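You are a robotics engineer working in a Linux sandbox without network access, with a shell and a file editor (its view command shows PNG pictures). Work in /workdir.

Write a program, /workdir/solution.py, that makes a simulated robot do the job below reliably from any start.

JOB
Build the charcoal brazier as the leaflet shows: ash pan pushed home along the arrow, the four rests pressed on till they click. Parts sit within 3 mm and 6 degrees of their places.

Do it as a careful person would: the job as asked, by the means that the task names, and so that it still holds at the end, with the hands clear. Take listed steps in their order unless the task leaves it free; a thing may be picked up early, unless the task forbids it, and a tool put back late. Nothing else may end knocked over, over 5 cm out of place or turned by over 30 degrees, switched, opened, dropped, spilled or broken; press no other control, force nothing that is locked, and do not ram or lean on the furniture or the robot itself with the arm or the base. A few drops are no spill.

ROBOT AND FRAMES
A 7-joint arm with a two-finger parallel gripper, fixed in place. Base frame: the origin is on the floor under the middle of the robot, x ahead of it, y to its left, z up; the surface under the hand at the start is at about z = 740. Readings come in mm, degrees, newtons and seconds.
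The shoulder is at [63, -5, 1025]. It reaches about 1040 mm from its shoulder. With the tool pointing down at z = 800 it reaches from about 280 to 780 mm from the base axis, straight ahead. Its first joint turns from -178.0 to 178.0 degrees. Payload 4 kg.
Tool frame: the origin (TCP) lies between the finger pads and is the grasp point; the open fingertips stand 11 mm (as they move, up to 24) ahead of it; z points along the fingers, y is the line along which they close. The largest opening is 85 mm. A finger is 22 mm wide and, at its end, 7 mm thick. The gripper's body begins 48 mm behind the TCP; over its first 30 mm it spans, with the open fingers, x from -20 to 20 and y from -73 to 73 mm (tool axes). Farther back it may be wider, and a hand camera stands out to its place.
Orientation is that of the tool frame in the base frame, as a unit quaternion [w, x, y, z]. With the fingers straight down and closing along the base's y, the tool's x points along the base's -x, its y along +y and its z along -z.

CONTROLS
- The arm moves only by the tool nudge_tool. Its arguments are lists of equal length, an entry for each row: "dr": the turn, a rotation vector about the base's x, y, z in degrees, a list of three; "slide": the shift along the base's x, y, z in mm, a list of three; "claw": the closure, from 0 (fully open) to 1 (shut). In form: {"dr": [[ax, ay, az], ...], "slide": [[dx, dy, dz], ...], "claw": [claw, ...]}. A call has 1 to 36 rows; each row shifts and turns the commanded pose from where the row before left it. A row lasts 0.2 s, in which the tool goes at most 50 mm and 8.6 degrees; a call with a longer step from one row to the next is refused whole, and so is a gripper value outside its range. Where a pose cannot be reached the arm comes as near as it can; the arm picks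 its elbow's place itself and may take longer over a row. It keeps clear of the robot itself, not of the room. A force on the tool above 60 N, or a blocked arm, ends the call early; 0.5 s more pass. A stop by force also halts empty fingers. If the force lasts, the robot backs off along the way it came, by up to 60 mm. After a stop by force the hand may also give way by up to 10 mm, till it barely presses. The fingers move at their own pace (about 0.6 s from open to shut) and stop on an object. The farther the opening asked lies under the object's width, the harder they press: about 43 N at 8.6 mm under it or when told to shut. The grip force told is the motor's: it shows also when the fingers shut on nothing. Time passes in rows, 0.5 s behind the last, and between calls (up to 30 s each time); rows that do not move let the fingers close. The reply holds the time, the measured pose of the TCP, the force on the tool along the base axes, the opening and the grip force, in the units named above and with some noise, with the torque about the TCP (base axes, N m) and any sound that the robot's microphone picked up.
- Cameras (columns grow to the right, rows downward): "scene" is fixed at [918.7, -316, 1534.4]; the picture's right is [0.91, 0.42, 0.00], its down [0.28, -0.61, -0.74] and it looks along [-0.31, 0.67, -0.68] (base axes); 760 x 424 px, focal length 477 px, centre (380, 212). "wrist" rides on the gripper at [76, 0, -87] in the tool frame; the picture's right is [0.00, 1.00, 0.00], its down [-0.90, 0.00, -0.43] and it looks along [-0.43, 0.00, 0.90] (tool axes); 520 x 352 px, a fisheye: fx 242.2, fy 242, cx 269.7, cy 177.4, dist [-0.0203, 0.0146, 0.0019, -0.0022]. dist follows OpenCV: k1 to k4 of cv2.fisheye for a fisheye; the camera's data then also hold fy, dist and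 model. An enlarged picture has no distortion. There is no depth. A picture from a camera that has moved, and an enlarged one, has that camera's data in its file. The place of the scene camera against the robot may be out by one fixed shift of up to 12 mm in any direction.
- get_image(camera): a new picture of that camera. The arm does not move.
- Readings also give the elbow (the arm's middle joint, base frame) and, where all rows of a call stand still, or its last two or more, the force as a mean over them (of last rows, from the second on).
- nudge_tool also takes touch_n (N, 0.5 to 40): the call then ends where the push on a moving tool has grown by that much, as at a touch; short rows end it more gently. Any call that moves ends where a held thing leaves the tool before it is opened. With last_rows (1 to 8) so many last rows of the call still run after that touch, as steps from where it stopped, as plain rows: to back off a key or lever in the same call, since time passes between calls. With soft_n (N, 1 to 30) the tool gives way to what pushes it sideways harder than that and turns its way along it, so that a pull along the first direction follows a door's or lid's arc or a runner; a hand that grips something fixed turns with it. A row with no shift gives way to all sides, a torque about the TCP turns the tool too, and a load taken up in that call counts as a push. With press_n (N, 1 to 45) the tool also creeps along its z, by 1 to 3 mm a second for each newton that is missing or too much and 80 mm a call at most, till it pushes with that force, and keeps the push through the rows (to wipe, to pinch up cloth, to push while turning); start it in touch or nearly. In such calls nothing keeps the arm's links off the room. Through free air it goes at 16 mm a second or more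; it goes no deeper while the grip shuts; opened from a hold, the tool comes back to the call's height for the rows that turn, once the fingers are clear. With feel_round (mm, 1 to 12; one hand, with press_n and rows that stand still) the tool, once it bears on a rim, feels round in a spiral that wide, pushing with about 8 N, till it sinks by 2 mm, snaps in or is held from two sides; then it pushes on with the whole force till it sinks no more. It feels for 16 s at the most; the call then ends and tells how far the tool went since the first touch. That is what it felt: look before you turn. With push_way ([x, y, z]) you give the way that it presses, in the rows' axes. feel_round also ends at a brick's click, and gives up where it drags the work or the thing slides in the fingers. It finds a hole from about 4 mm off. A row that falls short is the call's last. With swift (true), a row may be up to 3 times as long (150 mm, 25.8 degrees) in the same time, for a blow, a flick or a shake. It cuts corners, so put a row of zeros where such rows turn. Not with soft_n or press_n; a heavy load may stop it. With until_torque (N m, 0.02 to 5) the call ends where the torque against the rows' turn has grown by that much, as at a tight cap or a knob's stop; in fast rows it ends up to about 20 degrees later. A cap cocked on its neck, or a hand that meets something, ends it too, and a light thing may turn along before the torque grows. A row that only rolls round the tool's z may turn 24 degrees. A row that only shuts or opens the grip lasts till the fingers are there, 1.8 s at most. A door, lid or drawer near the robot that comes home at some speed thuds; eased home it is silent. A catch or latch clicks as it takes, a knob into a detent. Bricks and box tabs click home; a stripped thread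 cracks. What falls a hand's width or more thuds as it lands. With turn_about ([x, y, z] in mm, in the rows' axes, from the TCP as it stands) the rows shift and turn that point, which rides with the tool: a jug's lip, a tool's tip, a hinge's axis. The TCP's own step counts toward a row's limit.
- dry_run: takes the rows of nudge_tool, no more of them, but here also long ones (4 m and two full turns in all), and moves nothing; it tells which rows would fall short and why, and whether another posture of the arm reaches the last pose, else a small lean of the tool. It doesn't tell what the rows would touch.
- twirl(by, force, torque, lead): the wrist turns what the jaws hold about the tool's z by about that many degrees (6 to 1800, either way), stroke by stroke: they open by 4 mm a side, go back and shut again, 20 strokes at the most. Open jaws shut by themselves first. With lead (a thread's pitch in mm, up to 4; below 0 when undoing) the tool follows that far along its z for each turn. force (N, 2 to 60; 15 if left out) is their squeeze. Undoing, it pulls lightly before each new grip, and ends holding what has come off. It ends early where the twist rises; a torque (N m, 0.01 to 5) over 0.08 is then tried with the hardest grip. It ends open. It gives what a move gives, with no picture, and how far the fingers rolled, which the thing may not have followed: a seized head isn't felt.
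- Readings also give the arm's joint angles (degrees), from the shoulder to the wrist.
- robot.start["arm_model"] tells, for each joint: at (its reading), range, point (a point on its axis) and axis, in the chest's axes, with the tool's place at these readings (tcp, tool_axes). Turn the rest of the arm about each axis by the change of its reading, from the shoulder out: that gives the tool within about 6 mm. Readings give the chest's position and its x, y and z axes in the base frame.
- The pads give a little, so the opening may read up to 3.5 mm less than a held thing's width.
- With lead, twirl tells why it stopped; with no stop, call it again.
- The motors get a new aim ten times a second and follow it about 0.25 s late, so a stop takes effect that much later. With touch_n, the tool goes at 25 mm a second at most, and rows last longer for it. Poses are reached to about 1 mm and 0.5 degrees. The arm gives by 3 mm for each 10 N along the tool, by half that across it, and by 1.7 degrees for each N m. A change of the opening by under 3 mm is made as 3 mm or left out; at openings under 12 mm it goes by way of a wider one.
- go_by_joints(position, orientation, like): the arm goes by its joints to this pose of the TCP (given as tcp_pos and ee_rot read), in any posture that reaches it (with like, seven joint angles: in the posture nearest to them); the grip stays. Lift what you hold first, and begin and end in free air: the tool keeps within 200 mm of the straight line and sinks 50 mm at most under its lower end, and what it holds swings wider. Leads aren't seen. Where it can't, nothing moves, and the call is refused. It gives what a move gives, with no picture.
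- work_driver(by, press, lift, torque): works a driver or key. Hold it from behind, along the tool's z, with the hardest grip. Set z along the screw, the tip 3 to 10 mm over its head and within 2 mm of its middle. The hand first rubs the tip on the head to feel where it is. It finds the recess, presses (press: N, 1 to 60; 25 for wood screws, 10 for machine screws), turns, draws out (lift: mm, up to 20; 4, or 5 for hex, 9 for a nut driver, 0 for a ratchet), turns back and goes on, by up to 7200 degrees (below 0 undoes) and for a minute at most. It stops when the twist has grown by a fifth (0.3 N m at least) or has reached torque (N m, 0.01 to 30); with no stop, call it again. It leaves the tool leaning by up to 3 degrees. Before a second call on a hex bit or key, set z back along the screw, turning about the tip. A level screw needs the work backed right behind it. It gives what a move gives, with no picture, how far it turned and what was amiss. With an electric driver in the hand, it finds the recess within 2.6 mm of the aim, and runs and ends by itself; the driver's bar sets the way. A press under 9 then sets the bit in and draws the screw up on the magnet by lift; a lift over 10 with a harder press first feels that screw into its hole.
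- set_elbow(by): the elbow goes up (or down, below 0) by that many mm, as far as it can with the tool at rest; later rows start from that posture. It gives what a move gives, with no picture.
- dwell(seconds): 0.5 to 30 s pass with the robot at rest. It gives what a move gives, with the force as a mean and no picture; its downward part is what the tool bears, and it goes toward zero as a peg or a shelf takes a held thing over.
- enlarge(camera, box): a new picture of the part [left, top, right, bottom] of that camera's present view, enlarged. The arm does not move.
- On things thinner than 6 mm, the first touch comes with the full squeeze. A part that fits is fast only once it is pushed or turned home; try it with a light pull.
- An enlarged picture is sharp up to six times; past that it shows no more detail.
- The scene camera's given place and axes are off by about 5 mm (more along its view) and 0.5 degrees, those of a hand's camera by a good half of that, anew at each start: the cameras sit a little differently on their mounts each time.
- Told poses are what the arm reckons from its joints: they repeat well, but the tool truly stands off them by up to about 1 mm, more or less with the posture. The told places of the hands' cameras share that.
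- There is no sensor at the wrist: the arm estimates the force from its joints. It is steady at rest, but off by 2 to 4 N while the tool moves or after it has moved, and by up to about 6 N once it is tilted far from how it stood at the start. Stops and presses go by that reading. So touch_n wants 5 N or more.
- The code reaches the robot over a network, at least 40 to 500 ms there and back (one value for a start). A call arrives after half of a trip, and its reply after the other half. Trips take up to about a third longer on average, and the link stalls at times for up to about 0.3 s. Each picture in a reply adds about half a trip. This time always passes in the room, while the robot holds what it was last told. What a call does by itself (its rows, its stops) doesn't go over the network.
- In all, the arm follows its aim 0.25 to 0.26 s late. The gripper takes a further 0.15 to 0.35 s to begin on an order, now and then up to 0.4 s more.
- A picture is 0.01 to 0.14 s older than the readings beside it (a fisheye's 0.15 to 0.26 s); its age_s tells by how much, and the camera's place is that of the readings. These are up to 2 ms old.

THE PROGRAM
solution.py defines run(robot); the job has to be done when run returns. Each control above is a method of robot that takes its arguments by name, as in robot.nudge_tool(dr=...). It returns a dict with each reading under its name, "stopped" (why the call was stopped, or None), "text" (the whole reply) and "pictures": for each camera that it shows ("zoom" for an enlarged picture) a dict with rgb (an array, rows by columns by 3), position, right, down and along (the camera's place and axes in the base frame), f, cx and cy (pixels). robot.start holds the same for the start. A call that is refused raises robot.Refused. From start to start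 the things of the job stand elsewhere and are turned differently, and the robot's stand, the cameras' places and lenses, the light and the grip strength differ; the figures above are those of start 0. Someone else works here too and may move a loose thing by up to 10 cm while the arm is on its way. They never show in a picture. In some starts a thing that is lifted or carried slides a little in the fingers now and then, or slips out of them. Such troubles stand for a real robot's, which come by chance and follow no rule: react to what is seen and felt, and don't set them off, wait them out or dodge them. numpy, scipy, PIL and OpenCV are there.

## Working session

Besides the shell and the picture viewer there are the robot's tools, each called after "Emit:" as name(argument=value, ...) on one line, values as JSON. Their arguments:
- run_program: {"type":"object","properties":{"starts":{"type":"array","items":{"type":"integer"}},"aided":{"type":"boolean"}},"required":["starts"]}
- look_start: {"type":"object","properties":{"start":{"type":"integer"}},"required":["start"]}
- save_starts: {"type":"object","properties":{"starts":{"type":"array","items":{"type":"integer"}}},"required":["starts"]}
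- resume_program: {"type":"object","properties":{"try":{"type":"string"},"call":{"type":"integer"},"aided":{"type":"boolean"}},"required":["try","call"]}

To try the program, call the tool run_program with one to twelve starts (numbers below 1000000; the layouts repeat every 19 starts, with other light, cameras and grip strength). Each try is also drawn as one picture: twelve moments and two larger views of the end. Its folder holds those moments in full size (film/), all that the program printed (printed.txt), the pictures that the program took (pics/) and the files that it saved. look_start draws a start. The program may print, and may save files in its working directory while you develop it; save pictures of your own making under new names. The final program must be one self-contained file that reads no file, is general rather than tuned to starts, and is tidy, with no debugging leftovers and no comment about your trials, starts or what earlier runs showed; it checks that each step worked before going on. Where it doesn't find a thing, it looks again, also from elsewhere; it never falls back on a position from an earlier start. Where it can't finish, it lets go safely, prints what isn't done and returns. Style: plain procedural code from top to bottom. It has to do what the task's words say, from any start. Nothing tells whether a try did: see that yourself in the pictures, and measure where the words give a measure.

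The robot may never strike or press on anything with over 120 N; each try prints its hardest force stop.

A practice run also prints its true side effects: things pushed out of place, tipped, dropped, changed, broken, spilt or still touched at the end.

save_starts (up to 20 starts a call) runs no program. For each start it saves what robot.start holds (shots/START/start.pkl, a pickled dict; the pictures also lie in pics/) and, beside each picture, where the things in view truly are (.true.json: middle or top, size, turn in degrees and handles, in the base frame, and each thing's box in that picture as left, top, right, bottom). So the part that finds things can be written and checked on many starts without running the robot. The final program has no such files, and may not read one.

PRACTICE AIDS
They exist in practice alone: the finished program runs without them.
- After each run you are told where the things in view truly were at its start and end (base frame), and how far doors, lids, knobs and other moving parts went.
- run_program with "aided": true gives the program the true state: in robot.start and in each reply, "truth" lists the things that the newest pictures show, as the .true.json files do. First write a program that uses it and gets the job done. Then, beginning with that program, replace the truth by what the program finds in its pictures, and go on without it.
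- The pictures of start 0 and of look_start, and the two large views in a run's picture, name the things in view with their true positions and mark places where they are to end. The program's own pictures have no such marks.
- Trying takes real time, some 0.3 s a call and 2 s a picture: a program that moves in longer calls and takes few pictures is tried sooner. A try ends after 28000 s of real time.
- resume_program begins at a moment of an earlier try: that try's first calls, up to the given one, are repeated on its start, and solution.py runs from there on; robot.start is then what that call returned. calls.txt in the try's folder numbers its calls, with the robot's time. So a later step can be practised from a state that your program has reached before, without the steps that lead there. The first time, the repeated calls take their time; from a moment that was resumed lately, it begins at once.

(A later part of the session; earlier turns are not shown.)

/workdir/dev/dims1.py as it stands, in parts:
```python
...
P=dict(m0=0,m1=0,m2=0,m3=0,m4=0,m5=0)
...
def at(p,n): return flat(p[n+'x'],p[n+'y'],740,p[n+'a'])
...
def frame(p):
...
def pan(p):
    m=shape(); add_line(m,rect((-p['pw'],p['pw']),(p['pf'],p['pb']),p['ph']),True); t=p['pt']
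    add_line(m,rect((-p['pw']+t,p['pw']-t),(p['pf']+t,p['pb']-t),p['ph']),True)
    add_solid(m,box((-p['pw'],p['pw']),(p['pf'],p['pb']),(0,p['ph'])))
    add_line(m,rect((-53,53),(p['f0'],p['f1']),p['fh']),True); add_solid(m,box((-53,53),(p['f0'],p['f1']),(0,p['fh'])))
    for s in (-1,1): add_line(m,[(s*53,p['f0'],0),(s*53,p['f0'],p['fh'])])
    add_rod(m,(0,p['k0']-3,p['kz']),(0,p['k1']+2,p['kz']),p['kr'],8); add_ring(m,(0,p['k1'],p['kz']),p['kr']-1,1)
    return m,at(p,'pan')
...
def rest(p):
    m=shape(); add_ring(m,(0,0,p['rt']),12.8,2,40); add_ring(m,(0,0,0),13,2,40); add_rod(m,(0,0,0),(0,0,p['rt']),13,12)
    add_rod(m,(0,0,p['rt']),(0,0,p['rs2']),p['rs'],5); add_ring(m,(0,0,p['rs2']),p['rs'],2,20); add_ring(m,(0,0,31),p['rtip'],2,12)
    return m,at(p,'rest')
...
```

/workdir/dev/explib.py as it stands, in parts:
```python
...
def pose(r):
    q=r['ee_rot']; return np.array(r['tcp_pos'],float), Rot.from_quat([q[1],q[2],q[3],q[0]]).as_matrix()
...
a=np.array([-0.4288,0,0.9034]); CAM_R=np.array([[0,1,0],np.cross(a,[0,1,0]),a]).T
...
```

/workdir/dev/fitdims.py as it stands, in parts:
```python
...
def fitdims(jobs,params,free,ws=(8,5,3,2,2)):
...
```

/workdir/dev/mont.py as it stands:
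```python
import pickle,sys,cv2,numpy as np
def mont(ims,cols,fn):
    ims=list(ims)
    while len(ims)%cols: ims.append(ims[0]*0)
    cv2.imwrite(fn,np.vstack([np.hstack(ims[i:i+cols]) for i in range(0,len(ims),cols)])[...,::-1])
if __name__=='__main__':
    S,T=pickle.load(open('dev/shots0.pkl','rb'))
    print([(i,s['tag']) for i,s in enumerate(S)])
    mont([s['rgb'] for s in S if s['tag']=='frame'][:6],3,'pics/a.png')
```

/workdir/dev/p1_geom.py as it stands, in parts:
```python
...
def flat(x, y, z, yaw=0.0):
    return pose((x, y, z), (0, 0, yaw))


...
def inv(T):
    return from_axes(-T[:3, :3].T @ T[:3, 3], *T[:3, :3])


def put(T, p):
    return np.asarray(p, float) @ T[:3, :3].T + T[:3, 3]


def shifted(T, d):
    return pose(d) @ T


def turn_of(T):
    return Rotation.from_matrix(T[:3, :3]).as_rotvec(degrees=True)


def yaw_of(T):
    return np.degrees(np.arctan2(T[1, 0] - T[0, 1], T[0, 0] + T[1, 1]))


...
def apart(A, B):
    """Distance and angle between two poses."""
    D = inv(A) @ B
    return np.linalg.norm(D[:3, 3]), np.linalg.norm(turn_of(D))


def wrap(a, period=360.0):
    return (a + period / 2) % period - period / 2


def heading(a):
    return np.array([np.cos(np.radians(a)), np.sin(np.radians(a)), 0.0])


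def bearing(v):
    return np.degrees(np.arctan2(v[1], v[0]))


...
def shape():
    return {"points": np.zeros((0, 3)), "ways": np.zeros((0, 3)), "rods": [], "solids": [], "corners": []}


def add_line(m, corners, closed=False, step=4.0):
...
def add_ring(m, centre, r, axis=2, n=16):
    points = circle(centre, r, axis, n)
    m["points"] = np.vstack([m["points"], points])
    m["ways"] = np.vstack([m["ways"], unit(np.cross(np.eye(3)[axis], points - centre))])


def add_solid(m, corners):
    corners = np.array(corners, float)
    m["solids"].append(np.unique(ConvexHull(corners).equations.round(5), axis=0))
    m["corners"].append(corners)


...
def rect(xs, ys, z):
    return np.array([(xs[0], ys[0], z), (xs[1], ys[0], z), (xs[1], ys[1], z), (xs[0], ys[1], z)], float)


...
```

Emit:
run_program(starts=[8], aided=true)

```text
start 8: the program ran to its end; ended at 278 s after 129 calls; force stops 0; side effects: none; picture: runs/006_start8/film.png
truly, at the start (base frame, mm): brazier frame middle [514.0, 303.0, 803.0], turned -40.0 degrees; brazier front middle [200.0, 313.0, 793.0], turned -45.0 degrees; brazier wall middle [228.0, 342.0, 793.0], turned -45.0 degrees; brazier wall middle [259.0, 373.0, 793.0], turned -45.0 degrees; brazier wall middle [287.0, 401.0, 793.0], turned -45.0 degrees; ash pan middle [545.0, 66.0, 757.0], turned -42.0 degrees; fire bowl middle [378.0, 576.0, 775.0], turned 38.0 degrees; fire grate middle [606.0, -47.0, 756.0], turned -61.0 degrees; round griddle middle [801.0, 14.0, 760.0], turned 145.0 degrees; griddle rest middle [450.0, 463.0, 755.0], turned -36.0 degrees; griddle rest middle [418.0, 176.0, 755.0], turned -67.0 degrees; griddle rest middle [113.0, 537.0, 755.0], turned 126.0 degrees; griddle rest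 middle [647.0, -150.0, 755.0], turned 141.0 degrees
truly, at the end (base frame, mm): brazier frame middle [514.0, 303.0, 803.0], turned -40.0 degrees; brazier front middle [200.0, 313.0, 793.0], turned -45.0 degrees; brazier wall middle [228.0, 342.0, 793.0], turned -45.0 degrees; brazier wall middle [259.0, 373.0, 793.0], turned -45.0 degrees; brazier wall middle [287.0, 401.0, 793.0], turned -45.0 degrees; ash pan middle [545.0, 66.0, 757.0], turned -42.0 degrees; fire bowl middle [378.0, 576.0, 775.0], turned 38.0 degrees; fire grate middle [606.0, -47.0, 756.0], turned -61.0 degrees; round griddle middle [801.0, 14.0, 760.0], turned 145.0 degrees; griddle rest middle [450.0, 463.0, 755.0], turned -36.0 degrees; griddle rest middle [418.0, 176.0, 755.0], turned -67.0 degrees; griddle rest middle [113.0, 537.0, 755.0], turned 126.0 degrees; griddle rest middle [647.0, -150.0, 755.0], turned 141.0 degrees
frame 50.0 35 None
frame -40.0 35 None
frame 5.0 55 None
frame 95.0 60 None
refused [ 589.  392. 1010.] it found no way there; nothing moved
refused [ 603.  228. 1010.] it found no way there; nothing moved
front 45.0 25 None
front 0.0 35 None
front 90.0 35 None
front -135.0 35 None
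front -45.0 62 None
pan -42.0 30 None
pan 48.0 35 None
pan 3.0 35 None
refused [ 614.    4. 1010.] it found no way there; nothing moved
grate -61.0 35 None
grate 29.0 35 None
rest 23.0 35 None
rest 113.0 35 None
griddle 10.0 35 None
griddle -35.0 35 None
griddle 55.0 35 None
griddle 325.0 62 None
bowl 38.0 35 None
bowl 128.0 35 None
bowl 83.0 62 None
```

```bash
cd /workdir; cp runs/006_start8/shots.pkl dev/shots8.pkl; python3 -c "
import sys; sys.path.insert(0,'dev')
from mont import *
S,T=pickle.load(open('dev/shots8.pkl','rb'))
print([(i,s['tag']) for i,s in enumerate(S)])
for s in S[:9]: print(s['box'],s['f'],s['cx'],s['cy'],s['along'],s['rgb'].shape)
mont([s['rgb'] for s in S if s['tag']=='post'][:9],3,'pics/a.png')
"
```

```text
[(0, 'frame'), (1, 'post'), (2, 'post'), (3, 'frame'), (4, 'post'), (5, 'post'), (6, 'frame'), (7, 'post'), (8, 'post'), (9, 'frame'), (10, 'post'), (11, 'post'), (12, 'front'), (13, 'front'), (14, 'front'), (15, 'front'), (16, 'front'), (17, 'pan'), (18, 'pan'), (19, 'pan'), (20, 'grate'), (21, 'grate'), (22, 'rest'), (23, 'rest'), (24, 'griddle'), (25, 'handle'), (26, 'griddle'), (27, 'handle'), (28, 'griddle'), (29, 'handle'), (30, 'griddle'), (31, 'handle'), (32, 'bowl'), (33, 'bowl'), (34, 'bowl')]
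[160, 69, 378, 287] 492.7 261.8 258.1 [ 0.5272  0.6243 -0.5764] (520, 520, 3)
[321, 147, 377, 203] 1939.8 -414.1 280.8 [ 0.5274  0.6242 -0.5764] (520, 520, 3)
[199, 217, 235, 253] 1939.8 704.2 -225.5 [ 0.5274  0.6241 -0.5764] (520, 520, 3)
[161, 68, 379, 286] 492.9 258.9 260.9 [ 0.6275 -0.528  -0.5722] (520, 520, 3)
[162, 146, 218, 202] 1939.8 937.4 289.8 [ 0.6276 -0.5278 -0.5723] (520, 520, 3)
[303, 216, 339, 252] 1939.8 -171.9 -216.6 [ 0.6276 -0.5278 -0.5723] (520, 520, 3)
[160, 68, 378, 285] 493.2 261.9 262.4 [ 0.575   0.0532 -0.8164] (520, 520, 3)
[239, 80, 299, 140] 1897.7 266.0 815.8 [ 0.5752  0.0533 -0.8163] (520, 520, 3)
[251, 239, 288, 276] 1939.8 261.4 -414.1 [ 0.5753  0.0533 -0.8162] (520, 520, 3)
```

View /workdir/pics/a.png

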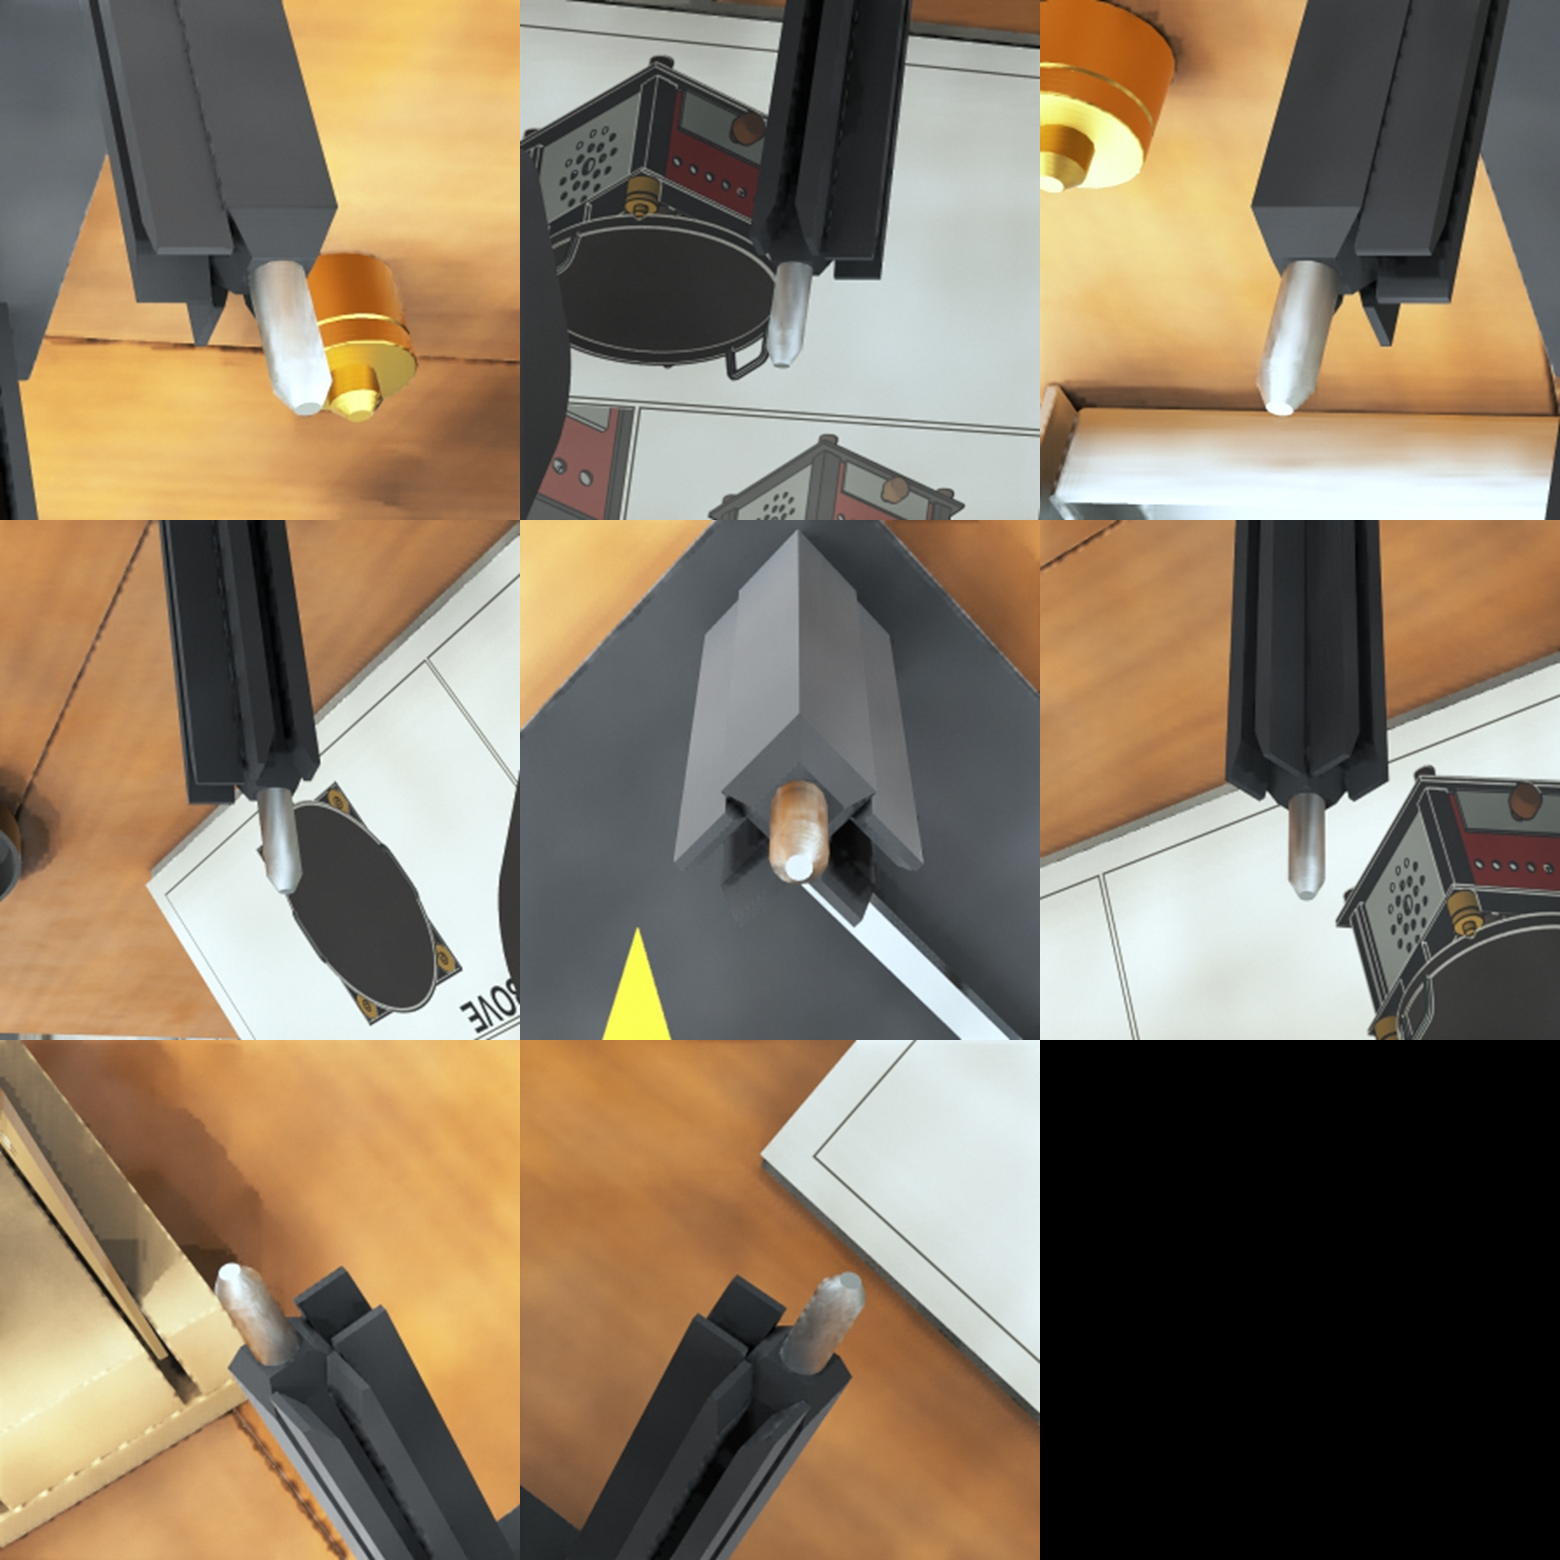

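```bash
cd /workdir; python3 -c "
import sys; sys.path.insert(0,'dev')
from mont import *
S,T=pickle.load(open('dev/shots8.pkl','rb'))
mont([S[i]['rgb'] for i in (0,12,15,17,18,22,25,27,33)],3,'pics/a.png')
"
```

```text
(no output)
```

View /workdir/pics/a.png

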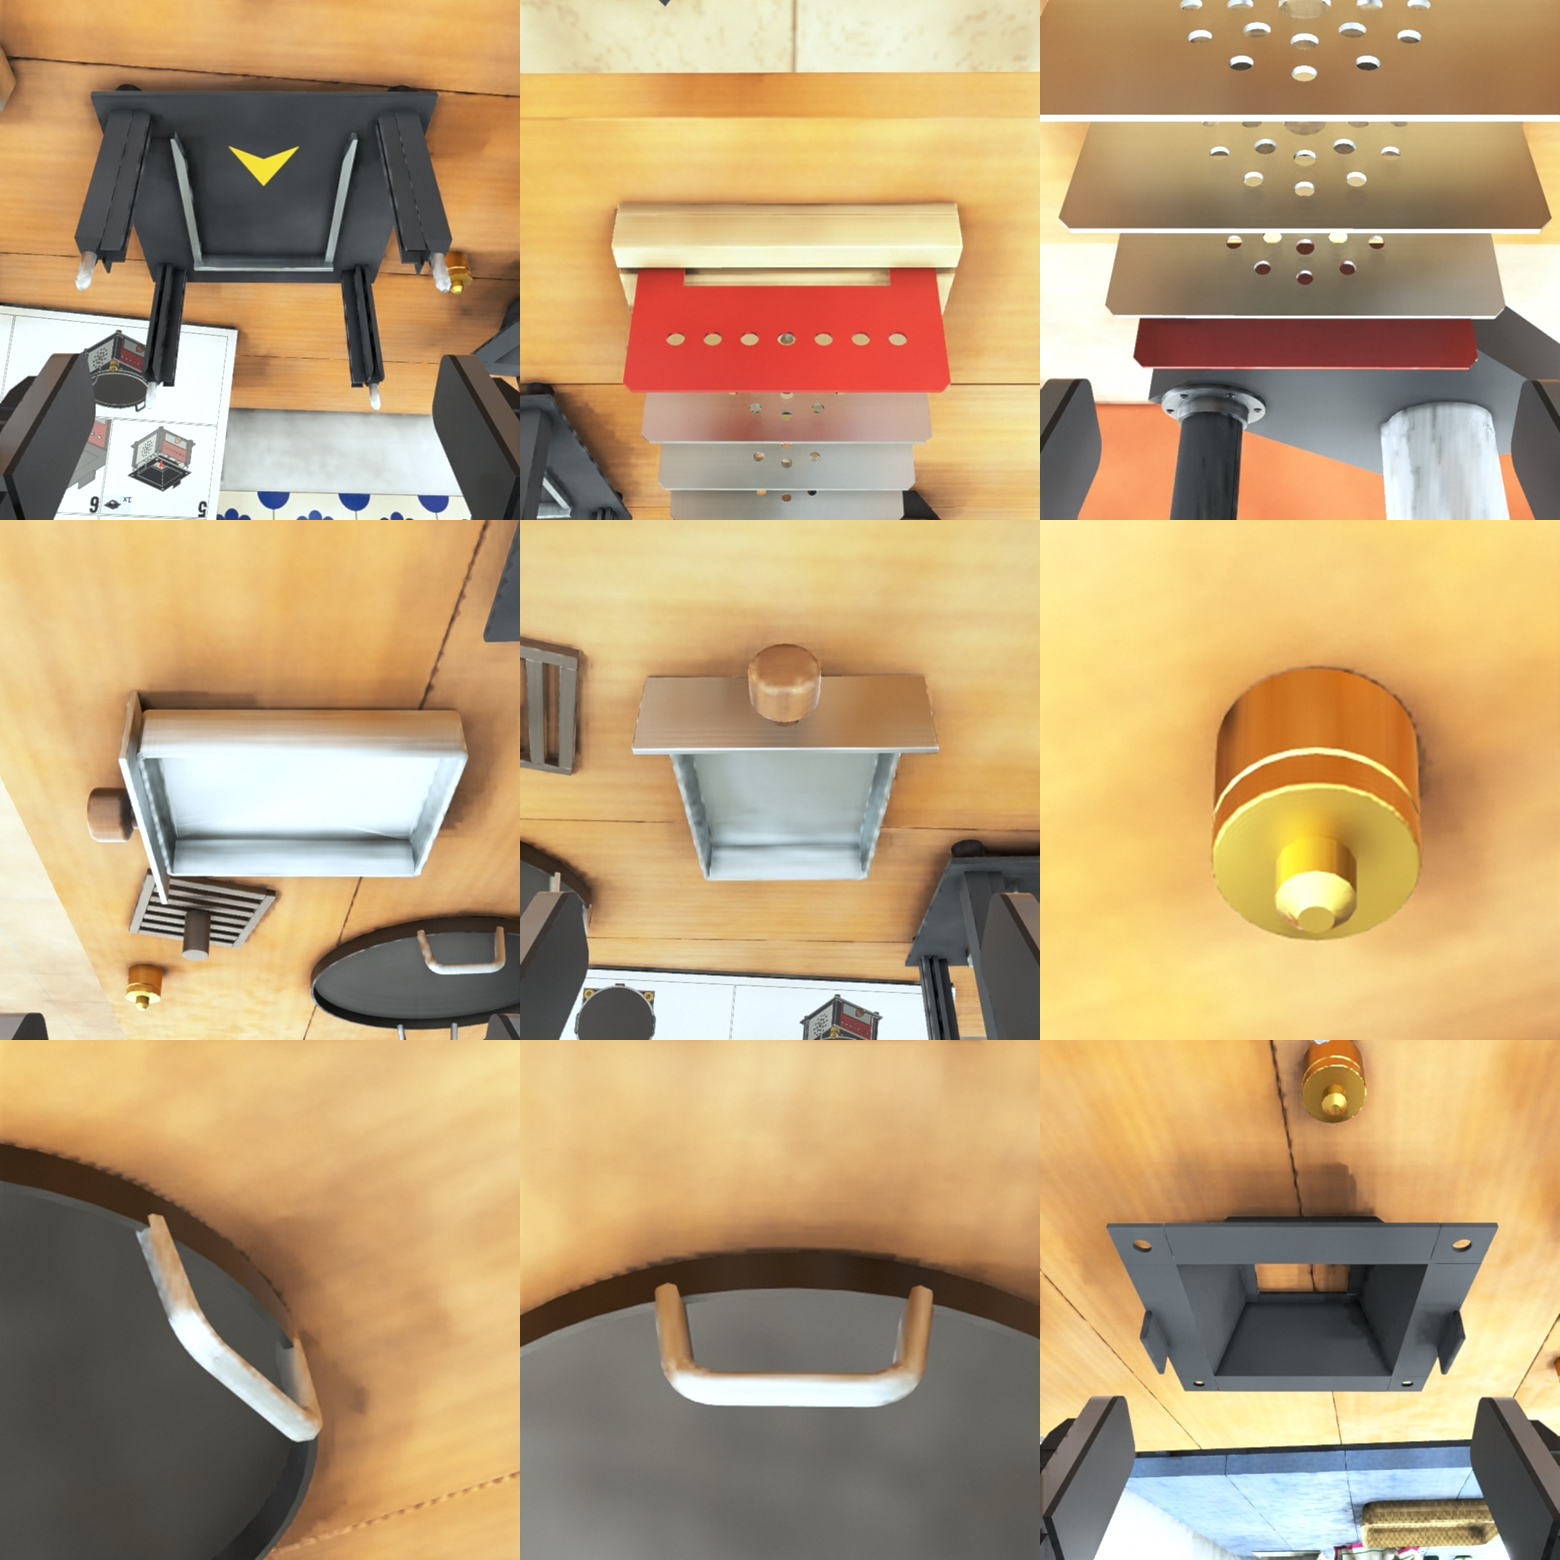

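```bash
cd /workdir; cat > dev/dims2.py <<'E'
src=open('dev/dims1.py').read().split("B=dict(")[0].replace('shots0','shots8')
exec(src)
t=[t for t in T if 'rest' in t['name']][1]; P.update(restx=t['centre'][0],resty=t['centre'][1])
P.update(pz=16,pin=75,at=-23,ab=-56,aw=21,ri=45,ro=51,rz=23,b0=50,b1=54,bz=29,bw=51,fz=50,fi=62,h=75,hr=4,bi=31,t0=83.5,t1=87.5,tw=22,
 pw=42.5,pb=76,ph=30,pbw=41,pbb=74.5,f0=-51.5,f1=-49,kz=18,gro=99,gri=97,gz=11,gb=99,hx=97.5,hz=36.5,hy=21.5,hx0=96,hy0=22,hr2=3,gt=5,sr=8,pitch=11.7,bw2=3,ge=32,rt=21,rs2=28,rg=16,pr=3,ptip=1.4,co=81,cz=100,fo=80.5,fe=61,ft=106)
def post(p):
    m,T=frame(p); m['solids']=m['solids'][:1]
    for k in range(4):
        R=flat(0,0,0,90*k); c=p['co']
        add_ring(m,put(R,(p['pin'],p['pin'],126)),p['ptip'],2,8)
        add_line(m,put(R,[(69,c,p['cz']),(c,c,p['cz']),(c,69,p['cz'])]),step=1.5); add_line(m,put(R,[(c,c,20),(c,c,p['cz'])]))
        add_line(m,put(R,[(p['fo'],p['fe'],p['ft']),(p['fo'],68,p['ft'])]),step=1); add_line(m,put(R,[(p['fe'],p['fo'],p['ft']),(68,p['fo'],p['ft'])]),step=1)
        add_solid(m,put(R,box((61,78.5),(71.5,78.5),(16,100)))); add_solid(m,put(R,box((71.5,78.5),(61,78.5),(16,100)))); add_solid(m,put(R,box((69,c),(69,c),(16,100))))
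    return m,T
def pan2(p):
    m,T=pan(p); m['solids'][0]=shape()['solids']; del m['solids'][0]
    lo=rect((-p['pbw'],p['pbw']),(p['pf'],p['pbb']),0.5); add_line(m,lo,True)
    add_solid(m,np.vstack([lo,rect((-p['pw'],p['pw']),(p['pf'],p['pb']),p['ph'])]))
    add_line(m,[(-53,p['f0'],0.3),(53,p['f0'],0.3)])
    return m,T
def rest2(p):
    m,T=rest(p); add_ring(m,(0,0,p['rg']),13,2,40); return m,T
P.update(fronta=-45,ft1=0,ft2=0,ft3=0,ft4=0,fy1=0,fy2=40,fy3=83.5,fy4=123.5,ch=3,fhz=63,fhp=16,fhr=4,oz=33,ow=46,wz=45,r0=8,r1=16,r1r=3,r2=28,r2r=2.5,rk=68,rkz=30,rk0=-12,rk1=138,wb=8)
def rack(p):
    m=shape()
    for i in range(4):
        A=pose((0,p['fy%d'%(i+1)]*(i>0),p['wb']+45),(p['ft%d'%(i+1)],0,0)); c=p['ch']
        for y in (-1,1): add_line(m,put(A,[(-68,y,-20),(-68,y,45-c),(-68+c,y,45),(68-c,y,45),(68,y,45-c),(68,y,-20)]),step=3)
        add_solid(m,put(A,box((-68,68),(-1,1),(-45,45))))
        for y in (-1,1):
            k=shape()
            if i==0:
                for j in range(-3,4): add_ring(k,(j*p['fhp'],y,p['fhz']-45),p['fhr'],1,12)
                add_line(k,[(-p['ow'],y,-20),(-p['ow'],y,p['oz']-45),(p['ow'],y,p['oz']-45),(p['ow'],y,-20)],step=2)
            else:
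                add_ring(k,(0,y,p['wz']-45),p['r0'],1,16)
                for j in range(8): add_ring(k,(p['r1']*np.sin(j*np.pi/4),y,p['wz']-45+p['r1']*np.cos(j*np.pi/4)),p['r1r'],1,8)
                for j in range(12): add_ring(k,(p['r2']*np.sin(j*np.pi/6),y,p['wz']-45+p['r2']*np.cos(j*np.pi/6)),p['r2r'],1,8)
            m['points']=np.vstack([m['points'],put(A,k['points'])]); m['ways']=np.vstack([m['ways'],k['ways']@A[:3,:3].T])
    add_line(m,rect((-p['rk'],p['rk']),(p['rk0'],p['rk1']),p['rkz']),True); add_solid(m,box((-p['rk'],p['rk']),(p['rk0'],p['rk1']),(0,p['rkz'])))
    return m,at(p,'front')
B=dict(frame=post,post=post,bowl=bowl,pan=pan2,griddle=griddle,handle=griddle,grate=grate,rest=rest2,front=rack)
jobs=[(s,B[s['tag']]) for s in S if s['tag'] in B and s['tag']!='front']
poses=[n+k for n in ('frame','bowl','pan','griddle','grate','rest') for k in 'xya' if n+k!='resta']; mount=['m%d'%i for i in range(6)]
fitdims([j for j in jobs if j[0]['tag'] in('frame','bowl','grate')],P,mount,(10,8,6))
fitdims(jobs,P,mount+poses,(10,6))
per=['%s_%d'%(id(s),k) for s,b in jobs for k in range(2) if s['tag'] not in('post','handle')]
P.update({k:0 for k in per})
keys=list(P); rk=keys[keys.index('ft1'):keys.index('wb')+1]
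dims=[k for k in P if k not in per+mount+rk and not any(k in (n+'x',n+'y',n+'a') for n in TT)]
ims=fitdims(jobs,P,mount+poses+dims,(8,5,4))
ims=fitdims(jobs,P,mount+poses+per+dims,(4,3,2,2))
print(np.array([P[k] for k in per]))
j2=[(s,rack) for s in S if s['tag']=='front']
fitdims(j2,P,['frontx','fronty','ft1','ft2','ft3','ft4'],(10,8,6))
im2=fitdims(j2,P,['frontx','fronty']+[k for k in rk if k!='fy1'],(10,8,6,4,3,2))
tags=[j[0]['tag'] for j in jobs]
mont([ims[1],ims[tags.index('pan')],ims[tags.index('handle')],im2[0],im2[3],im2[1]],3,'pics/a.png')
E
time python3 dev/dims2.py | sed 's/([0-9.]*)//g'
```

```text
rms 1.1865950722822816 m0=-1.39 m1=9.49 m2=0.68 m3=2.16 m4=-0.12 m5=-0.14
rms 1.0746250546402563 m0=3.34 m1=4.36 m2=0.73 m3=1.35 m4=-0.78 m5=-0.07 framex=515.32 framey=305.18 framea=-40.13 bowlx=379.07 bowly=577.68 bowla=38.19 panx=543.83 pany=68.62 pana=-41.80 griddlex=801.93 griddley=15.34 griddlea=145.16 gratex=607.25 gratey=-43.14 gratea=-61.19 restx=416.34 resty=177.44
rms 0.5074193810805946 m0=0.66 m1=-3.42 m2=-0.53 m3=0.07 m4=-0.35 m5=-0.13 framex=515.32 framey=305.46 framea=-40.29 bowlx=379.03 bowly=578.42 bowla=38.11 panx=544.53 pany=67.43 pana=-42.12 griddlex=801.83 griddley=15.89 griddlea=144.36 gratex=608.11 gratey=-44.26 gratea=-60.93 restx=417.39 resty=177.95 pz=17.42 pin=75.13 pr=3.02 at=-23.00 ab=-56.38 aw=20.35 an=-46.20 ri=45.30 ro=51.40 rz=23.45 b0=49.01 b1=53.58 bz=30.45 bw=51.07 po=83.00 ptop=106.00 fz=50.82 fi=61.96 h=75.10 hr=4.01 bi=30.79 bz0=0.81 t0=84.78 t1=87.10 tw=21.76 pw=43.76 pb=77.18 pf=-47.96 ph=23.51 pt=-0.00 f0=-51.64 f1=-51.71 kr=11.95 kz=19.10 k0=-59.00 k1=-74.79 fh=34.37 gro=98.74 gri=98.72 gz=11.58 hx=96.99 hz=36.20 hr2=2.86 hy=21.67 hx0=94.17 hy0=23.05 gb=97.95 gt=-0.59 sr=7.97 pitch=12.14 bw2=3.03 ge=32.19 rt=17.50 rs=4.96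 rs2=24.54 rtip=2.83 rg=13.74 pbw=43.93 pbb=74.50 ptip=1.17 co=81.06 cz=101.46 fo=80.22 fe=61.00 ft=108.45
rms 0.2466254007881977 m0=0.24 m1=-3.61 m2=-1.16 m3=0.02 m4=-0.30 m5=-0.18 framex=515.23 framey=305.18 framea=-40.23 bowlx=378.34 bowly=579.00 bowla=38.17 panx=545.91 pany=66.87 pana=-42.05 griddlex=802.07 griddley=15.59 griddlea=144.40 gratex=605.71 gratey=-45.11 gratea=-60.82 restx=419.35 resty=178.34 pz=17.70 pin=75.15 pr=3.04 at=-22.76 ab=-56.82 aw=21.30 an=-46.13 ri=45.22 ro=51.40 rz=24.14 b0=49.85 b1=54.43 bz=30.01 bw=51.21 po=83.00 ptop=106.00 fz=51.34 fi=62.08 h=75.13 hr=4.20 bi=30.79 bz0=1.16 t0=84.88 t1=87.70 tw=21.75 pw=43.95 pb=77.93 pf=-47.81 ph=23.78 pt=0.00 f0=-51.74 f1=-51.75 kr=12.10 kz=19.21 k0=-59.00 k1=-75.03 fh=34.29 gro=99.17 gri=99.17 gz=11.72 hx=97.35 hz=36.28 hr2=2.85 hy=21.47 hx0=94.27 hy0=22.82 gb=98.20 gt=0.85 sr=7.92 pitch=12.07 bw2=2.99 ge=32.07 rt=16.97 rs=4.97 rs2=24.29 rtip=3.08 rg=13.92 pbw=44.07 pbb=74.50 ptip=1.32 co=81.15 cz=104.36 fo=80.35 fe=61.00 ft=108.84
[ 0.3  -0.16  0.66  0.58 -0.02  0.18  0.01 -0.01  1.2   0.93 -1.05  0.22 -0.5   1.19 -2.17  0.87  0.67 -0.8  -0.17  1.32 -1.58 -0.37 -0.06  0.06  0.37  0.26  0.01 -0.64 -0.28 -0.9   1.    0.16  0.27
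  0.5  -0.73 -0.9 ]
rms 1.0592145223688834 frontx=200.93 fronty=315.23 ft1=1.56 ft2=2.29 ft3=-2.81 ft4=-0.40
rms 0.3802553771990632 frontx=201.46 fronty=316.21 ft1=3.17 ft2=2.50 ft3=-2.26 ft4=2.09 fy2=39.04 fy3=82.63 fy4=124.12 ch=2.94 fhz=62.46 fhp=16.00 fhr=3.66 oz=30.80 ow=47.03 wz=44.81 r0=7.13 r1=17.26 r1r=2.82 r2=30.15 r2r=2.52 rk=66.39 rkz=27.83 rk0=-13.52 rk1=138.00 wb=7.75
real	0m39.981s
user	0m41.265s
sys	0m0.962s
```

View /workdir/pics/a.png

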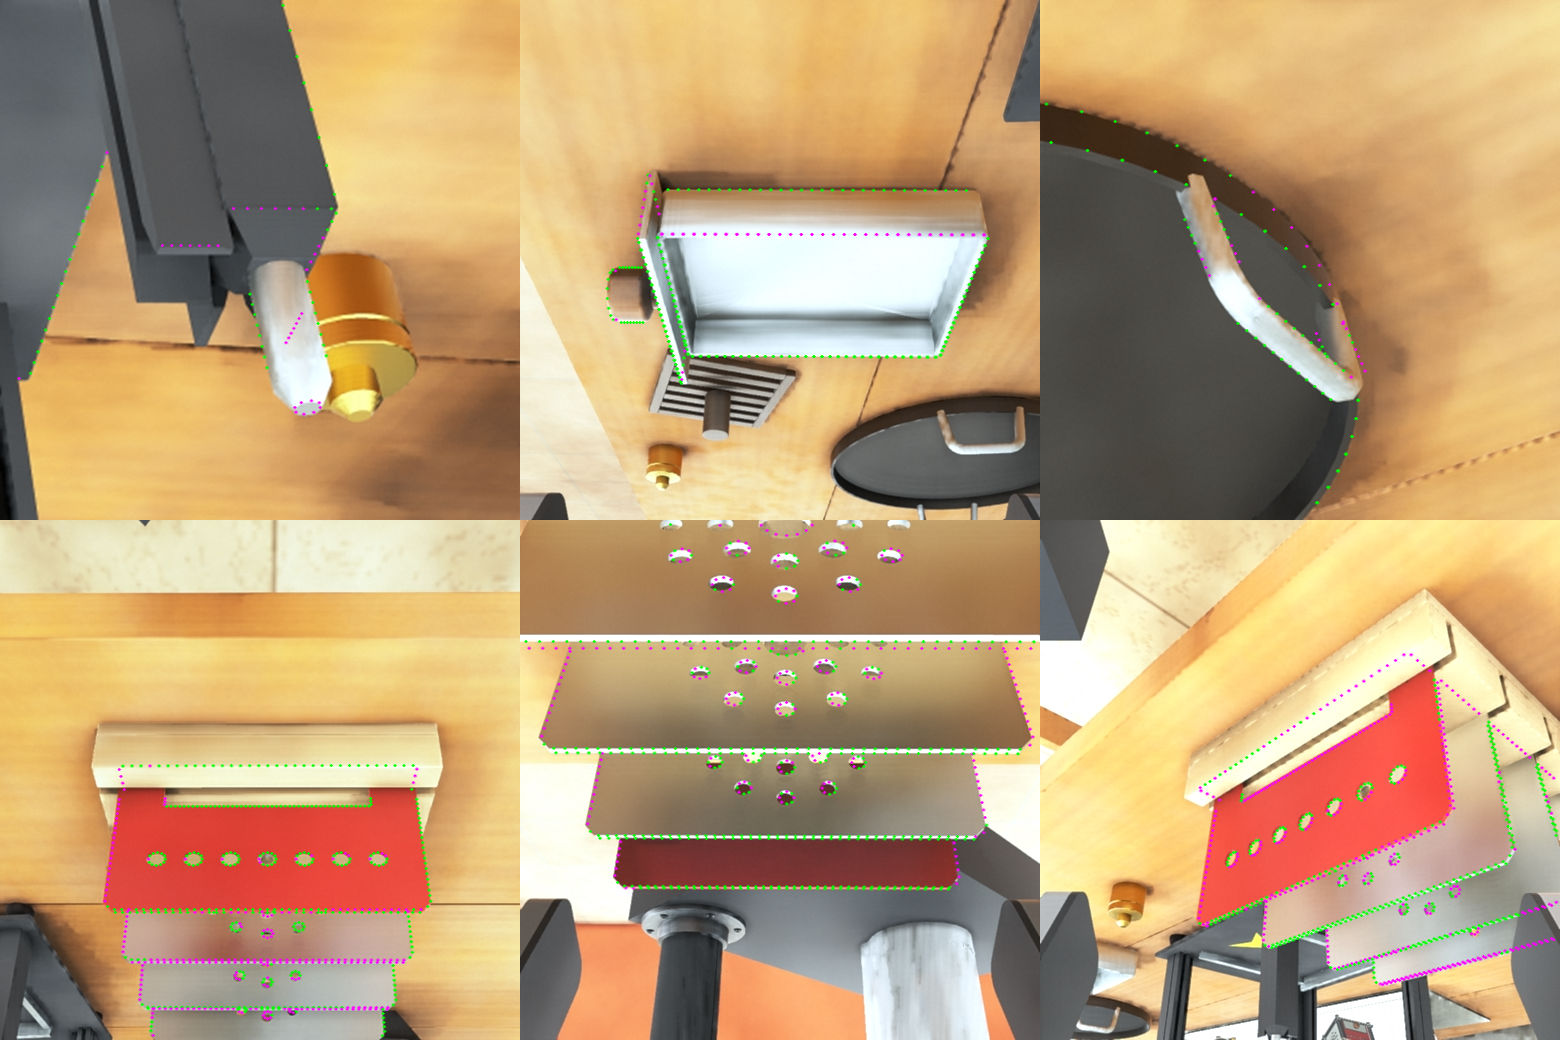

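```bash
cd /workdir
cat > dev/p4_motion.py <<'E'


# ---------------------------------------------------------------- moving the arm

def tool_at(p, yaw, lean=0.0):
    """Tool pose with the camera's side towards yaw and the fingers down, leaning towards that side."""
    return flat(*p, yaw) @ pose(turn=(0, -lean, 0)) @ np.diag([1.0, -1.0, -1.0, 1.0])


def note(reply):
    w, x, y, z = reply["ee_rot"]
    S.reply = reply
    S.tool = pose(reply["tcp_pos"], Rotation.from_quat([x, y, z, w]).as_rotvec(degrees=True))
    S.force = np.array(reply["contact_force"], float)
    S.gap = reply["finger_gap"]
    return reply


def between(A, B, t):
    T = pose(turn=t * turn_of(B @ inv(A))) @ A
    T[:3, 3] = A[:3, 3] + t * (B[:3, 3] - A[:3, 3])
    return T


def follow(path, speed=200.0, spin=40.0, hold=0, **options):
    """Moves the tool through the poses of path, easing in and out."""
    path = [S.tool] + list(path)
    steps = [apart(A, B) for A, B in zip(path, path[1:])]
    clock = np.r_[0, np.cumsum([max(d / speed, a / spin, 1e-6) for d, a in steps])] / ROW_TIME
    calls = int(np.ceil(clock[-1] / 29))
    span = clock[-1] / calls
    ramp = [0.3, 0.65] if speed > 60 and span > 2 else []
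    pace = np.array(ramp + [1.0] * int(np.ceil(span - 2 * sum(ramp))) + ramp[::-1])
    for call in range(calls):
        last, slide, dr = S.tool, [], []
        for t in span * (call + np.cumsum(pace) / pace.sum()):
            k = min(np.searchsorted(clock, t) - 1, len(steps) - 1)
            T = between(path[k], path[k + 1], (t - clock[k]) / (clock[k + 1] - clock[k]))
            d, w = T[:3, 3] - last[:3, 3], turn_of(T @ inv(last))
            share = 1 / max(1, np.linalg.norm(d) / 49, np.linalg.norm(w) / 8.4)
            slide.append((d * share).tolist())
            dr.append((w * share).tolist())
            last = between(last, T, share)
        still = [[0, 0, 0]] * (hold if call == calls - 1 else 0)
        note(S.robot.nudge_tool(dr=dr + still, slide=slide + still, claw=[S.claw] * len(dr + still), **options))
        if S.reply["stopped"]:
            break
    return S.reply["stopped"]


def jaws(gap):
    S.claw = float(np.clip(1 - gap / 85, 0, 1))
    note(S.robot.nudge_tool(dr=[[0, 0, 0]], slide=[[0, 0, 0]], claw=[S.claw]))


def settle():
    note(S.robot.dwell(seconds=0.5))
    return np.array(S.reply["mean force"], float)


def polar(T):
    """Azimuth and radius round the arm's base, the hand's twist against the azimuth, and its lean."""
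    out = T[:3, 3] - SHOULDER
    upright = T @ np.diag([1.0, -1.0, -1.0, 1.0])
    yaw = yaw_of(upright)
    lean = turn_of(flat(0, 0, 0, -yaw) @ upright)
    return np.array([bearing(out), np.hypot(*out[:2]), T[2, 3], wrap(yaw - bearing(out)), *lean[:2]])


def unpolar(v):
    p = SHOULDER + v[1] * heading(v[0])
    return flat(p[0], p[1], v[2], v[0] + v[3]) @ pose(turn=(v[4], v[5], 0)) @ np.diag([1.0, -1.0, -1.0, 1.0])
E
cat > dev/exp1.py <<'E'
from types import SimpleNamespace
import pickle
S=SimpleNamespace(); ROW_TIME=0.2; SHOULDER=np.array([60,0,1025.])
np.set_printoptions(precision=1,suppress=True,linewidth=200)
def log(m):
    r=S.reply; print(m,'t',r['time_s'],'p',r['tcp_pos'],'F',r['contact_force'],'M',r['ft_torque'],'gap',r['finger_gap'],r['gripper_force'],'j',np.round(r['joint angles']),r['stopped'] or '',{k:v for k,v in r.items() if k not in('stopped','text','time_s','tcp_pos','ee_rot','contact_force','ft_torque','finger_gap','gripper_force','joint angles','elbow',"joints allow a turn about the tool's z of",'chest position','chest axes','truth','pictures','mean force')} or '')
def truth(name,show=True):
    r=S.robot.get_image(camera='scene'); ts=[t for t in r['truth'] if t['name'].endswith(name)]
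    if show: print('   truth',name,[(t['centre'],t['yaw'],t['tilt'],t['foot_top_z']) for t in ts])
    return [flat(*t['centre'][:2],t['foot_top_z'][0],t['yaw']) for t in ts]
def travel(T,z=980):
    a,b=polar(S.tool),polar(T); a1,b1=a.copy(),b.copy(); a1[2]=max(a[2],z); b1[2]=max(b[2],z)
    if abs(a[3]-S.reply['joint angles'][6])>180: a[3]=a1[3]=a[3]-360*np.sign(a[3])
    for v in (a1,b1):
        while np.linalg.norm(put(unpolar(v),(0,0,-309.5))-SHOULDER)>715: v[1]-=5
    follow([unpolar(a1)]+[unpolar(a1+(b1-a1)*t) for t in np.linspace(0,1,20)]+[T],hold=1)
    follow([T],hold=1)
def up(T,d): return shifted(T,(0,0,d))
def pic(): S.robot.enlarge(camera='wrist',box=[110,20,430,340])
def best(pairs):
    def cost(p): return sum(max(abs(polar(T)[3])-120,0)+max(np.linalg.norm(put(up(T,60),(0,0,-309.5))-SHOULDER)-690,0)*3 for T in p)+abs(polar(p[0])[3]-polar(p[1])[3])*.05
    return min(pairs,key=cost)
def pick(G,gap,lift,name):
    jaws(gap); travel(up(G,50)); pic(); follow([G],speed=50); f0=settle(); log('at'); jaws(0); log('shut'); follow([up(G,lift)],speed=60); print('   weight',settle()-f0); log('lifted'); pic(); truth(name)
def lower(G,above,name,touch=8,extra=3):
    travel(up(G,above)); settle(); log('above'); pic(); truth(name); follow([up(G,-extra)],speed=25,touch_n=touch); log('down'); print('   dz',S.tool[2,3]-G[2,3],settle())
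def release(gap,name):
    jaws(gap); follow([up(S.tool,50)],speed=100); pic(); truth(name)
E
cat > dev/exp1b.py <<'E'
def run(robot):
    S.robot=robot; S.claw=0; note(robot.start)
    F=truth('frame')[0]; W=truth('wall'); FR=truth('front')
    for P,side,name in zip(W[::-1]+FR,(180,90,270,0),['wall']*3+['front']):
        goal=F@flat(0,0,0,side)@flat(0,-75,18)
        a,b=best([(P@tool_at((0,0,92),y),goal@tool_at((0,0,92),y2)) for y in(0,180) for y2 in (0,180)])
        pick(a,25,50,name); lower(b,100,name); release(20,name); truth('frame')
    P=truth('pan')[0]; g=tool_at((0,-67.5,32),-90,-20)
    pick(P@g,45,60,'pan')
    travel(F@flat(0,-27-150,18+3)@g); log('front'); pic(); truth('pan')
    follow([F@flat(0,-27+2,18+1)@g],speed=25,touch_n=8); log('pushed'); print(put(inv(F),S.tool[:3,3])); truth('pan')
    jaws(40); follow([S.tool@pose((0,0,-50))],speed=80); truth('pan'); truth('frame')
    P=truth('bowl')[0]
    a,b=best([(P@flat(0,0,0,k)@tool_at((86,0,76),y),F@flat(0,0,59,k2)@tool_at((86,0,76),y)) for y in(90,-90) for k in (0,180) for k2 in (0,180)])
    pick(a,25,80,'bowl'); lower(b,80,'bowl'); release(20,'bowl')
    P=truth('grate')[0]
    a,b=best([(P@tool_at((0,0,33),y),F@flat(0,0,62,k2)@tool_at((0,0,33),y)) for y in(0,90,180,-90) for k2 in (0,180)])
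    pick(a,35,80,'grate'); lower(b,80,'grate'); release(28,'grate')
    for P,s in zip(truth('rest'),((1,1),(-1,1),(1,-1),(-1,-1))):
        c=put(F,(75*s[0],75*s[1],110+27)); p=put(P,(0,0,27))
        a=tool_at(p,bearing(p-SHOULDER),0); b=tool_at(c,bearing(c-SHOULDER),0)
        pick(a,45,80,'rest'); lower(b,30,'rest',30,12); release(40,'rest')
    P=truth('griddle')[0]
    a,b=best([(P@flat(0,0,0,k)@tool_at((97,u*17,38),y),F@flat(0,0,131,k2)@tool_at((97,u*17,38),y)) for y in(90,-90) for k in (0,180) for k2 in (0,180) for u in (-1,1)])
    pick(a,30,60,'griddle'); lower(b,30,'griddle'); release(25,'griddle')
E
cat dev/p1_geom.py dev/p4_motion.py dev/exp1.py dev/exp1b.py > solution.py
```

```text
(no output)
```

Emit:
run_program(starts=[8], aided=true)

```text
start 8: the program ran to its end; ended at 376 s after 277 calls; force stops 1, the hardest at 68 N; side effects: none; picture: runs/007_start8/film.png
truly, at the start (base frame, mm): brazier frame middle [514.0, 303.0, 803.0], turned -40.0 degrees; brazier front middle [200.0, 313.0, 793.0], turned -45.0 degrees; brazier wall middle [228.0, 342.0, 793.0], turned -45.0 degrees; brazier wall middle [259.0, 373.0, 793.0], turned -45.0 degrees; brazier wall middle [287.0, 401.0, 793.0], turned -45.0 degrees; ash pan middle [545.0, 66.0, 757.0], turned -42.0 degrees; fire bowl middle [378.0, 576.0, 775.0], turned 38.0 degrees; fire grate middle [606.0, -47.0, 756.0], turned -61.0 degrees; round griddle middle [801.0, 14.0, 760.0], turned 145.0 degrees; griddle rest middle [450.0, 463.0, 755.0], turned -36.0 degrees; griddle rest middle [418.0, 176.0, 755.0], turned -67.0 degrees; griddle rest middle [113.0, 537.0, 755.0], turned 126.0 degrees; griddle rest middle [647.0, -150.0, 755.0], turned 141.0 degrees
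truly, at the end (base frame, mm): brazier frame middle [514.0, 303.0, 803.0], turned -40.0 degrees; brazier front middle [466.0, 246.0, 803.0], turned -40.0 degrees; brazier wall middle [456.0, 351.0, 803.0], turned -130.0 degrees; brazier wall middle [564.0, 360.0, 803.0], turned -40.0 degrees; ash pan middle [407.0, 170.0, 775.0], turned -16.0 degrees; fire bowl middle [364.0, 647.0, 775.0], turned 39.0 degrees; fire grate middle [605.0, -47.0, 756.0], turned -59.0 degrees; round griddle middle [512.0, 305.0, 894.0], turned 139.0 degrees; griddle rest middle [620.0, 312.0, 868.0], turned -56.0 degrees; griddle rest middle [523.0, 198.0, 868.0], turned 64.0 degrees; griddle rest middle [409.0, 294.0, 868.0], turned -160.0 degrees; charcoal brazier leaflet middle [866.0, 331.0, 873.0], turned -52.0 degrees
205.0, 753.0], -46.0, 87, [735.0, 771.0]), ([523.0, 198.0, 868.0], 64.0, 0, [852.0, 883.0]), ([648.0, -150.0, 836.0], 141.0, 0, [821.0, 852.0])]
above t 339.7 p [408.5, 293.6, 906.9] F [0.7, -1.2, -1.7] M [0.24, 0.06, 0.18] gap 25.3 39.8 j [ 20.  32. -30.  96.  18.  57. -16.]  {'stops so far': '1, the hardest at 68 N'}
   truth rest [([620.0, 312.0, 868.0], -56.0, 0, [852.0, 883.0]), ([421.0, 205.0, 753.0], -46.0, 87, [735.0, 771.0]), ([523.0, 198.0, 868.0], 64.0, 0, [852.0, 883.0]), ([409.0, 294.0, 896.0], -160.0, 0, [881.0, 912.0])]
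down t 342.6 p [408.1, 293.8, 877.9] F [-4.6, -6.6, 26.0] M [0.1, 0.24, 0.07] gap 25.3 40.1 j [ 21.  34. -29.  99.  20.  52. -18.]  {'heard': 'snap', 'stops so far': '1, the hardest at 68 N'}
   dz 0.8999999999999773 [-4.5 -6.5 26.2]
   truth rest [([620.0, 312.0, 868.0], -56.0, 0, [852.0, 883.0]), ([421.0, 205.0, 753.0], -46.0, 87, [735.0, 771.0]), ([523.0, 198.0, 868.0], 64.0, 0, [852.0, 883.0]), ([409.0, 294.0, 868.0], -160.0, 0, [852.0, 883.0])]
   truth griddle [([801.0, 14.0, 760.0], 145.0, 0, [740.0, 780.0])]
at t 357.8 p [731.2, 83.4, 777.9] F [1.0, -1.1, -0.2] M [0.04, -0.08, 0.13] gap 30.1 0.1 j [ -1.  68. -27.  44.  26.  72.  37.]  {'stops so far': '1, the hardest at 68 N'}
shut t 359.1 p [732.1, 83.0, 778.8] F [0.1, -2.6, 2.3] M [-0.35, -0.57, -0.18] gap 7.0 39.6 j [ -1.  67. -26.  46.  27.  70.  36.]  {'stops so far': '1, the hardest at 68 N'}
   weight [ 0.3 -0.5 -4.1]
lifted t 361.9 p [730.0, 84.4, 836.7] F [0.3, -1.2, -3.8] M [0.34, 0.17, 0.21] gap 6.1 39.3 j [ -1.  66. -28.  39.  24.  80.  40.]  {'stops so far': '1, the hardest at 68 N'}
   truth griddle [([797.0, 17.0, 805.0], 145.0, 9, [770.0, 840.0])]
above t 369.0 p [451.0, 378.7, 938.6] F [0.4, -1.2, -3.8] M [0.42, 0.09, 0.12] gap 6.1 39.2 j [ 28.  41. -31.  73.  21.  72.  -9.]  {'stops so far': '1, the hardest at 68 N'}
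   truth griddle [([511.0, 304.0, 908.0], 139.0, 7, [875.0, 942.0])]
down t 371.1 p [450.8, 378.7, 925.5] F [-0.3, -2.9, -1.0] M [0.36, -0.21, -0.09] gap 6.1 39.2 j [ 29.  41. -30.  75.  22.  69. -11.] stopped in row 5: the force on the tool changed by as much as was asked; the commanded pose now lies on the row's line, as far along as the tool got {'stops so far': '1, the hardest at 68 N', 'stopped in row 5': "the force on the tool changed by as much as was asked; the commanded pose now lies on the row's line, as far along as the tool got"}
   dz 16.5 [-0.1 -3.1 -0. ]
   truth griddle [([512.0, 305.0, 894.0], 139.0, 0, [874.0, 914.0])]
```

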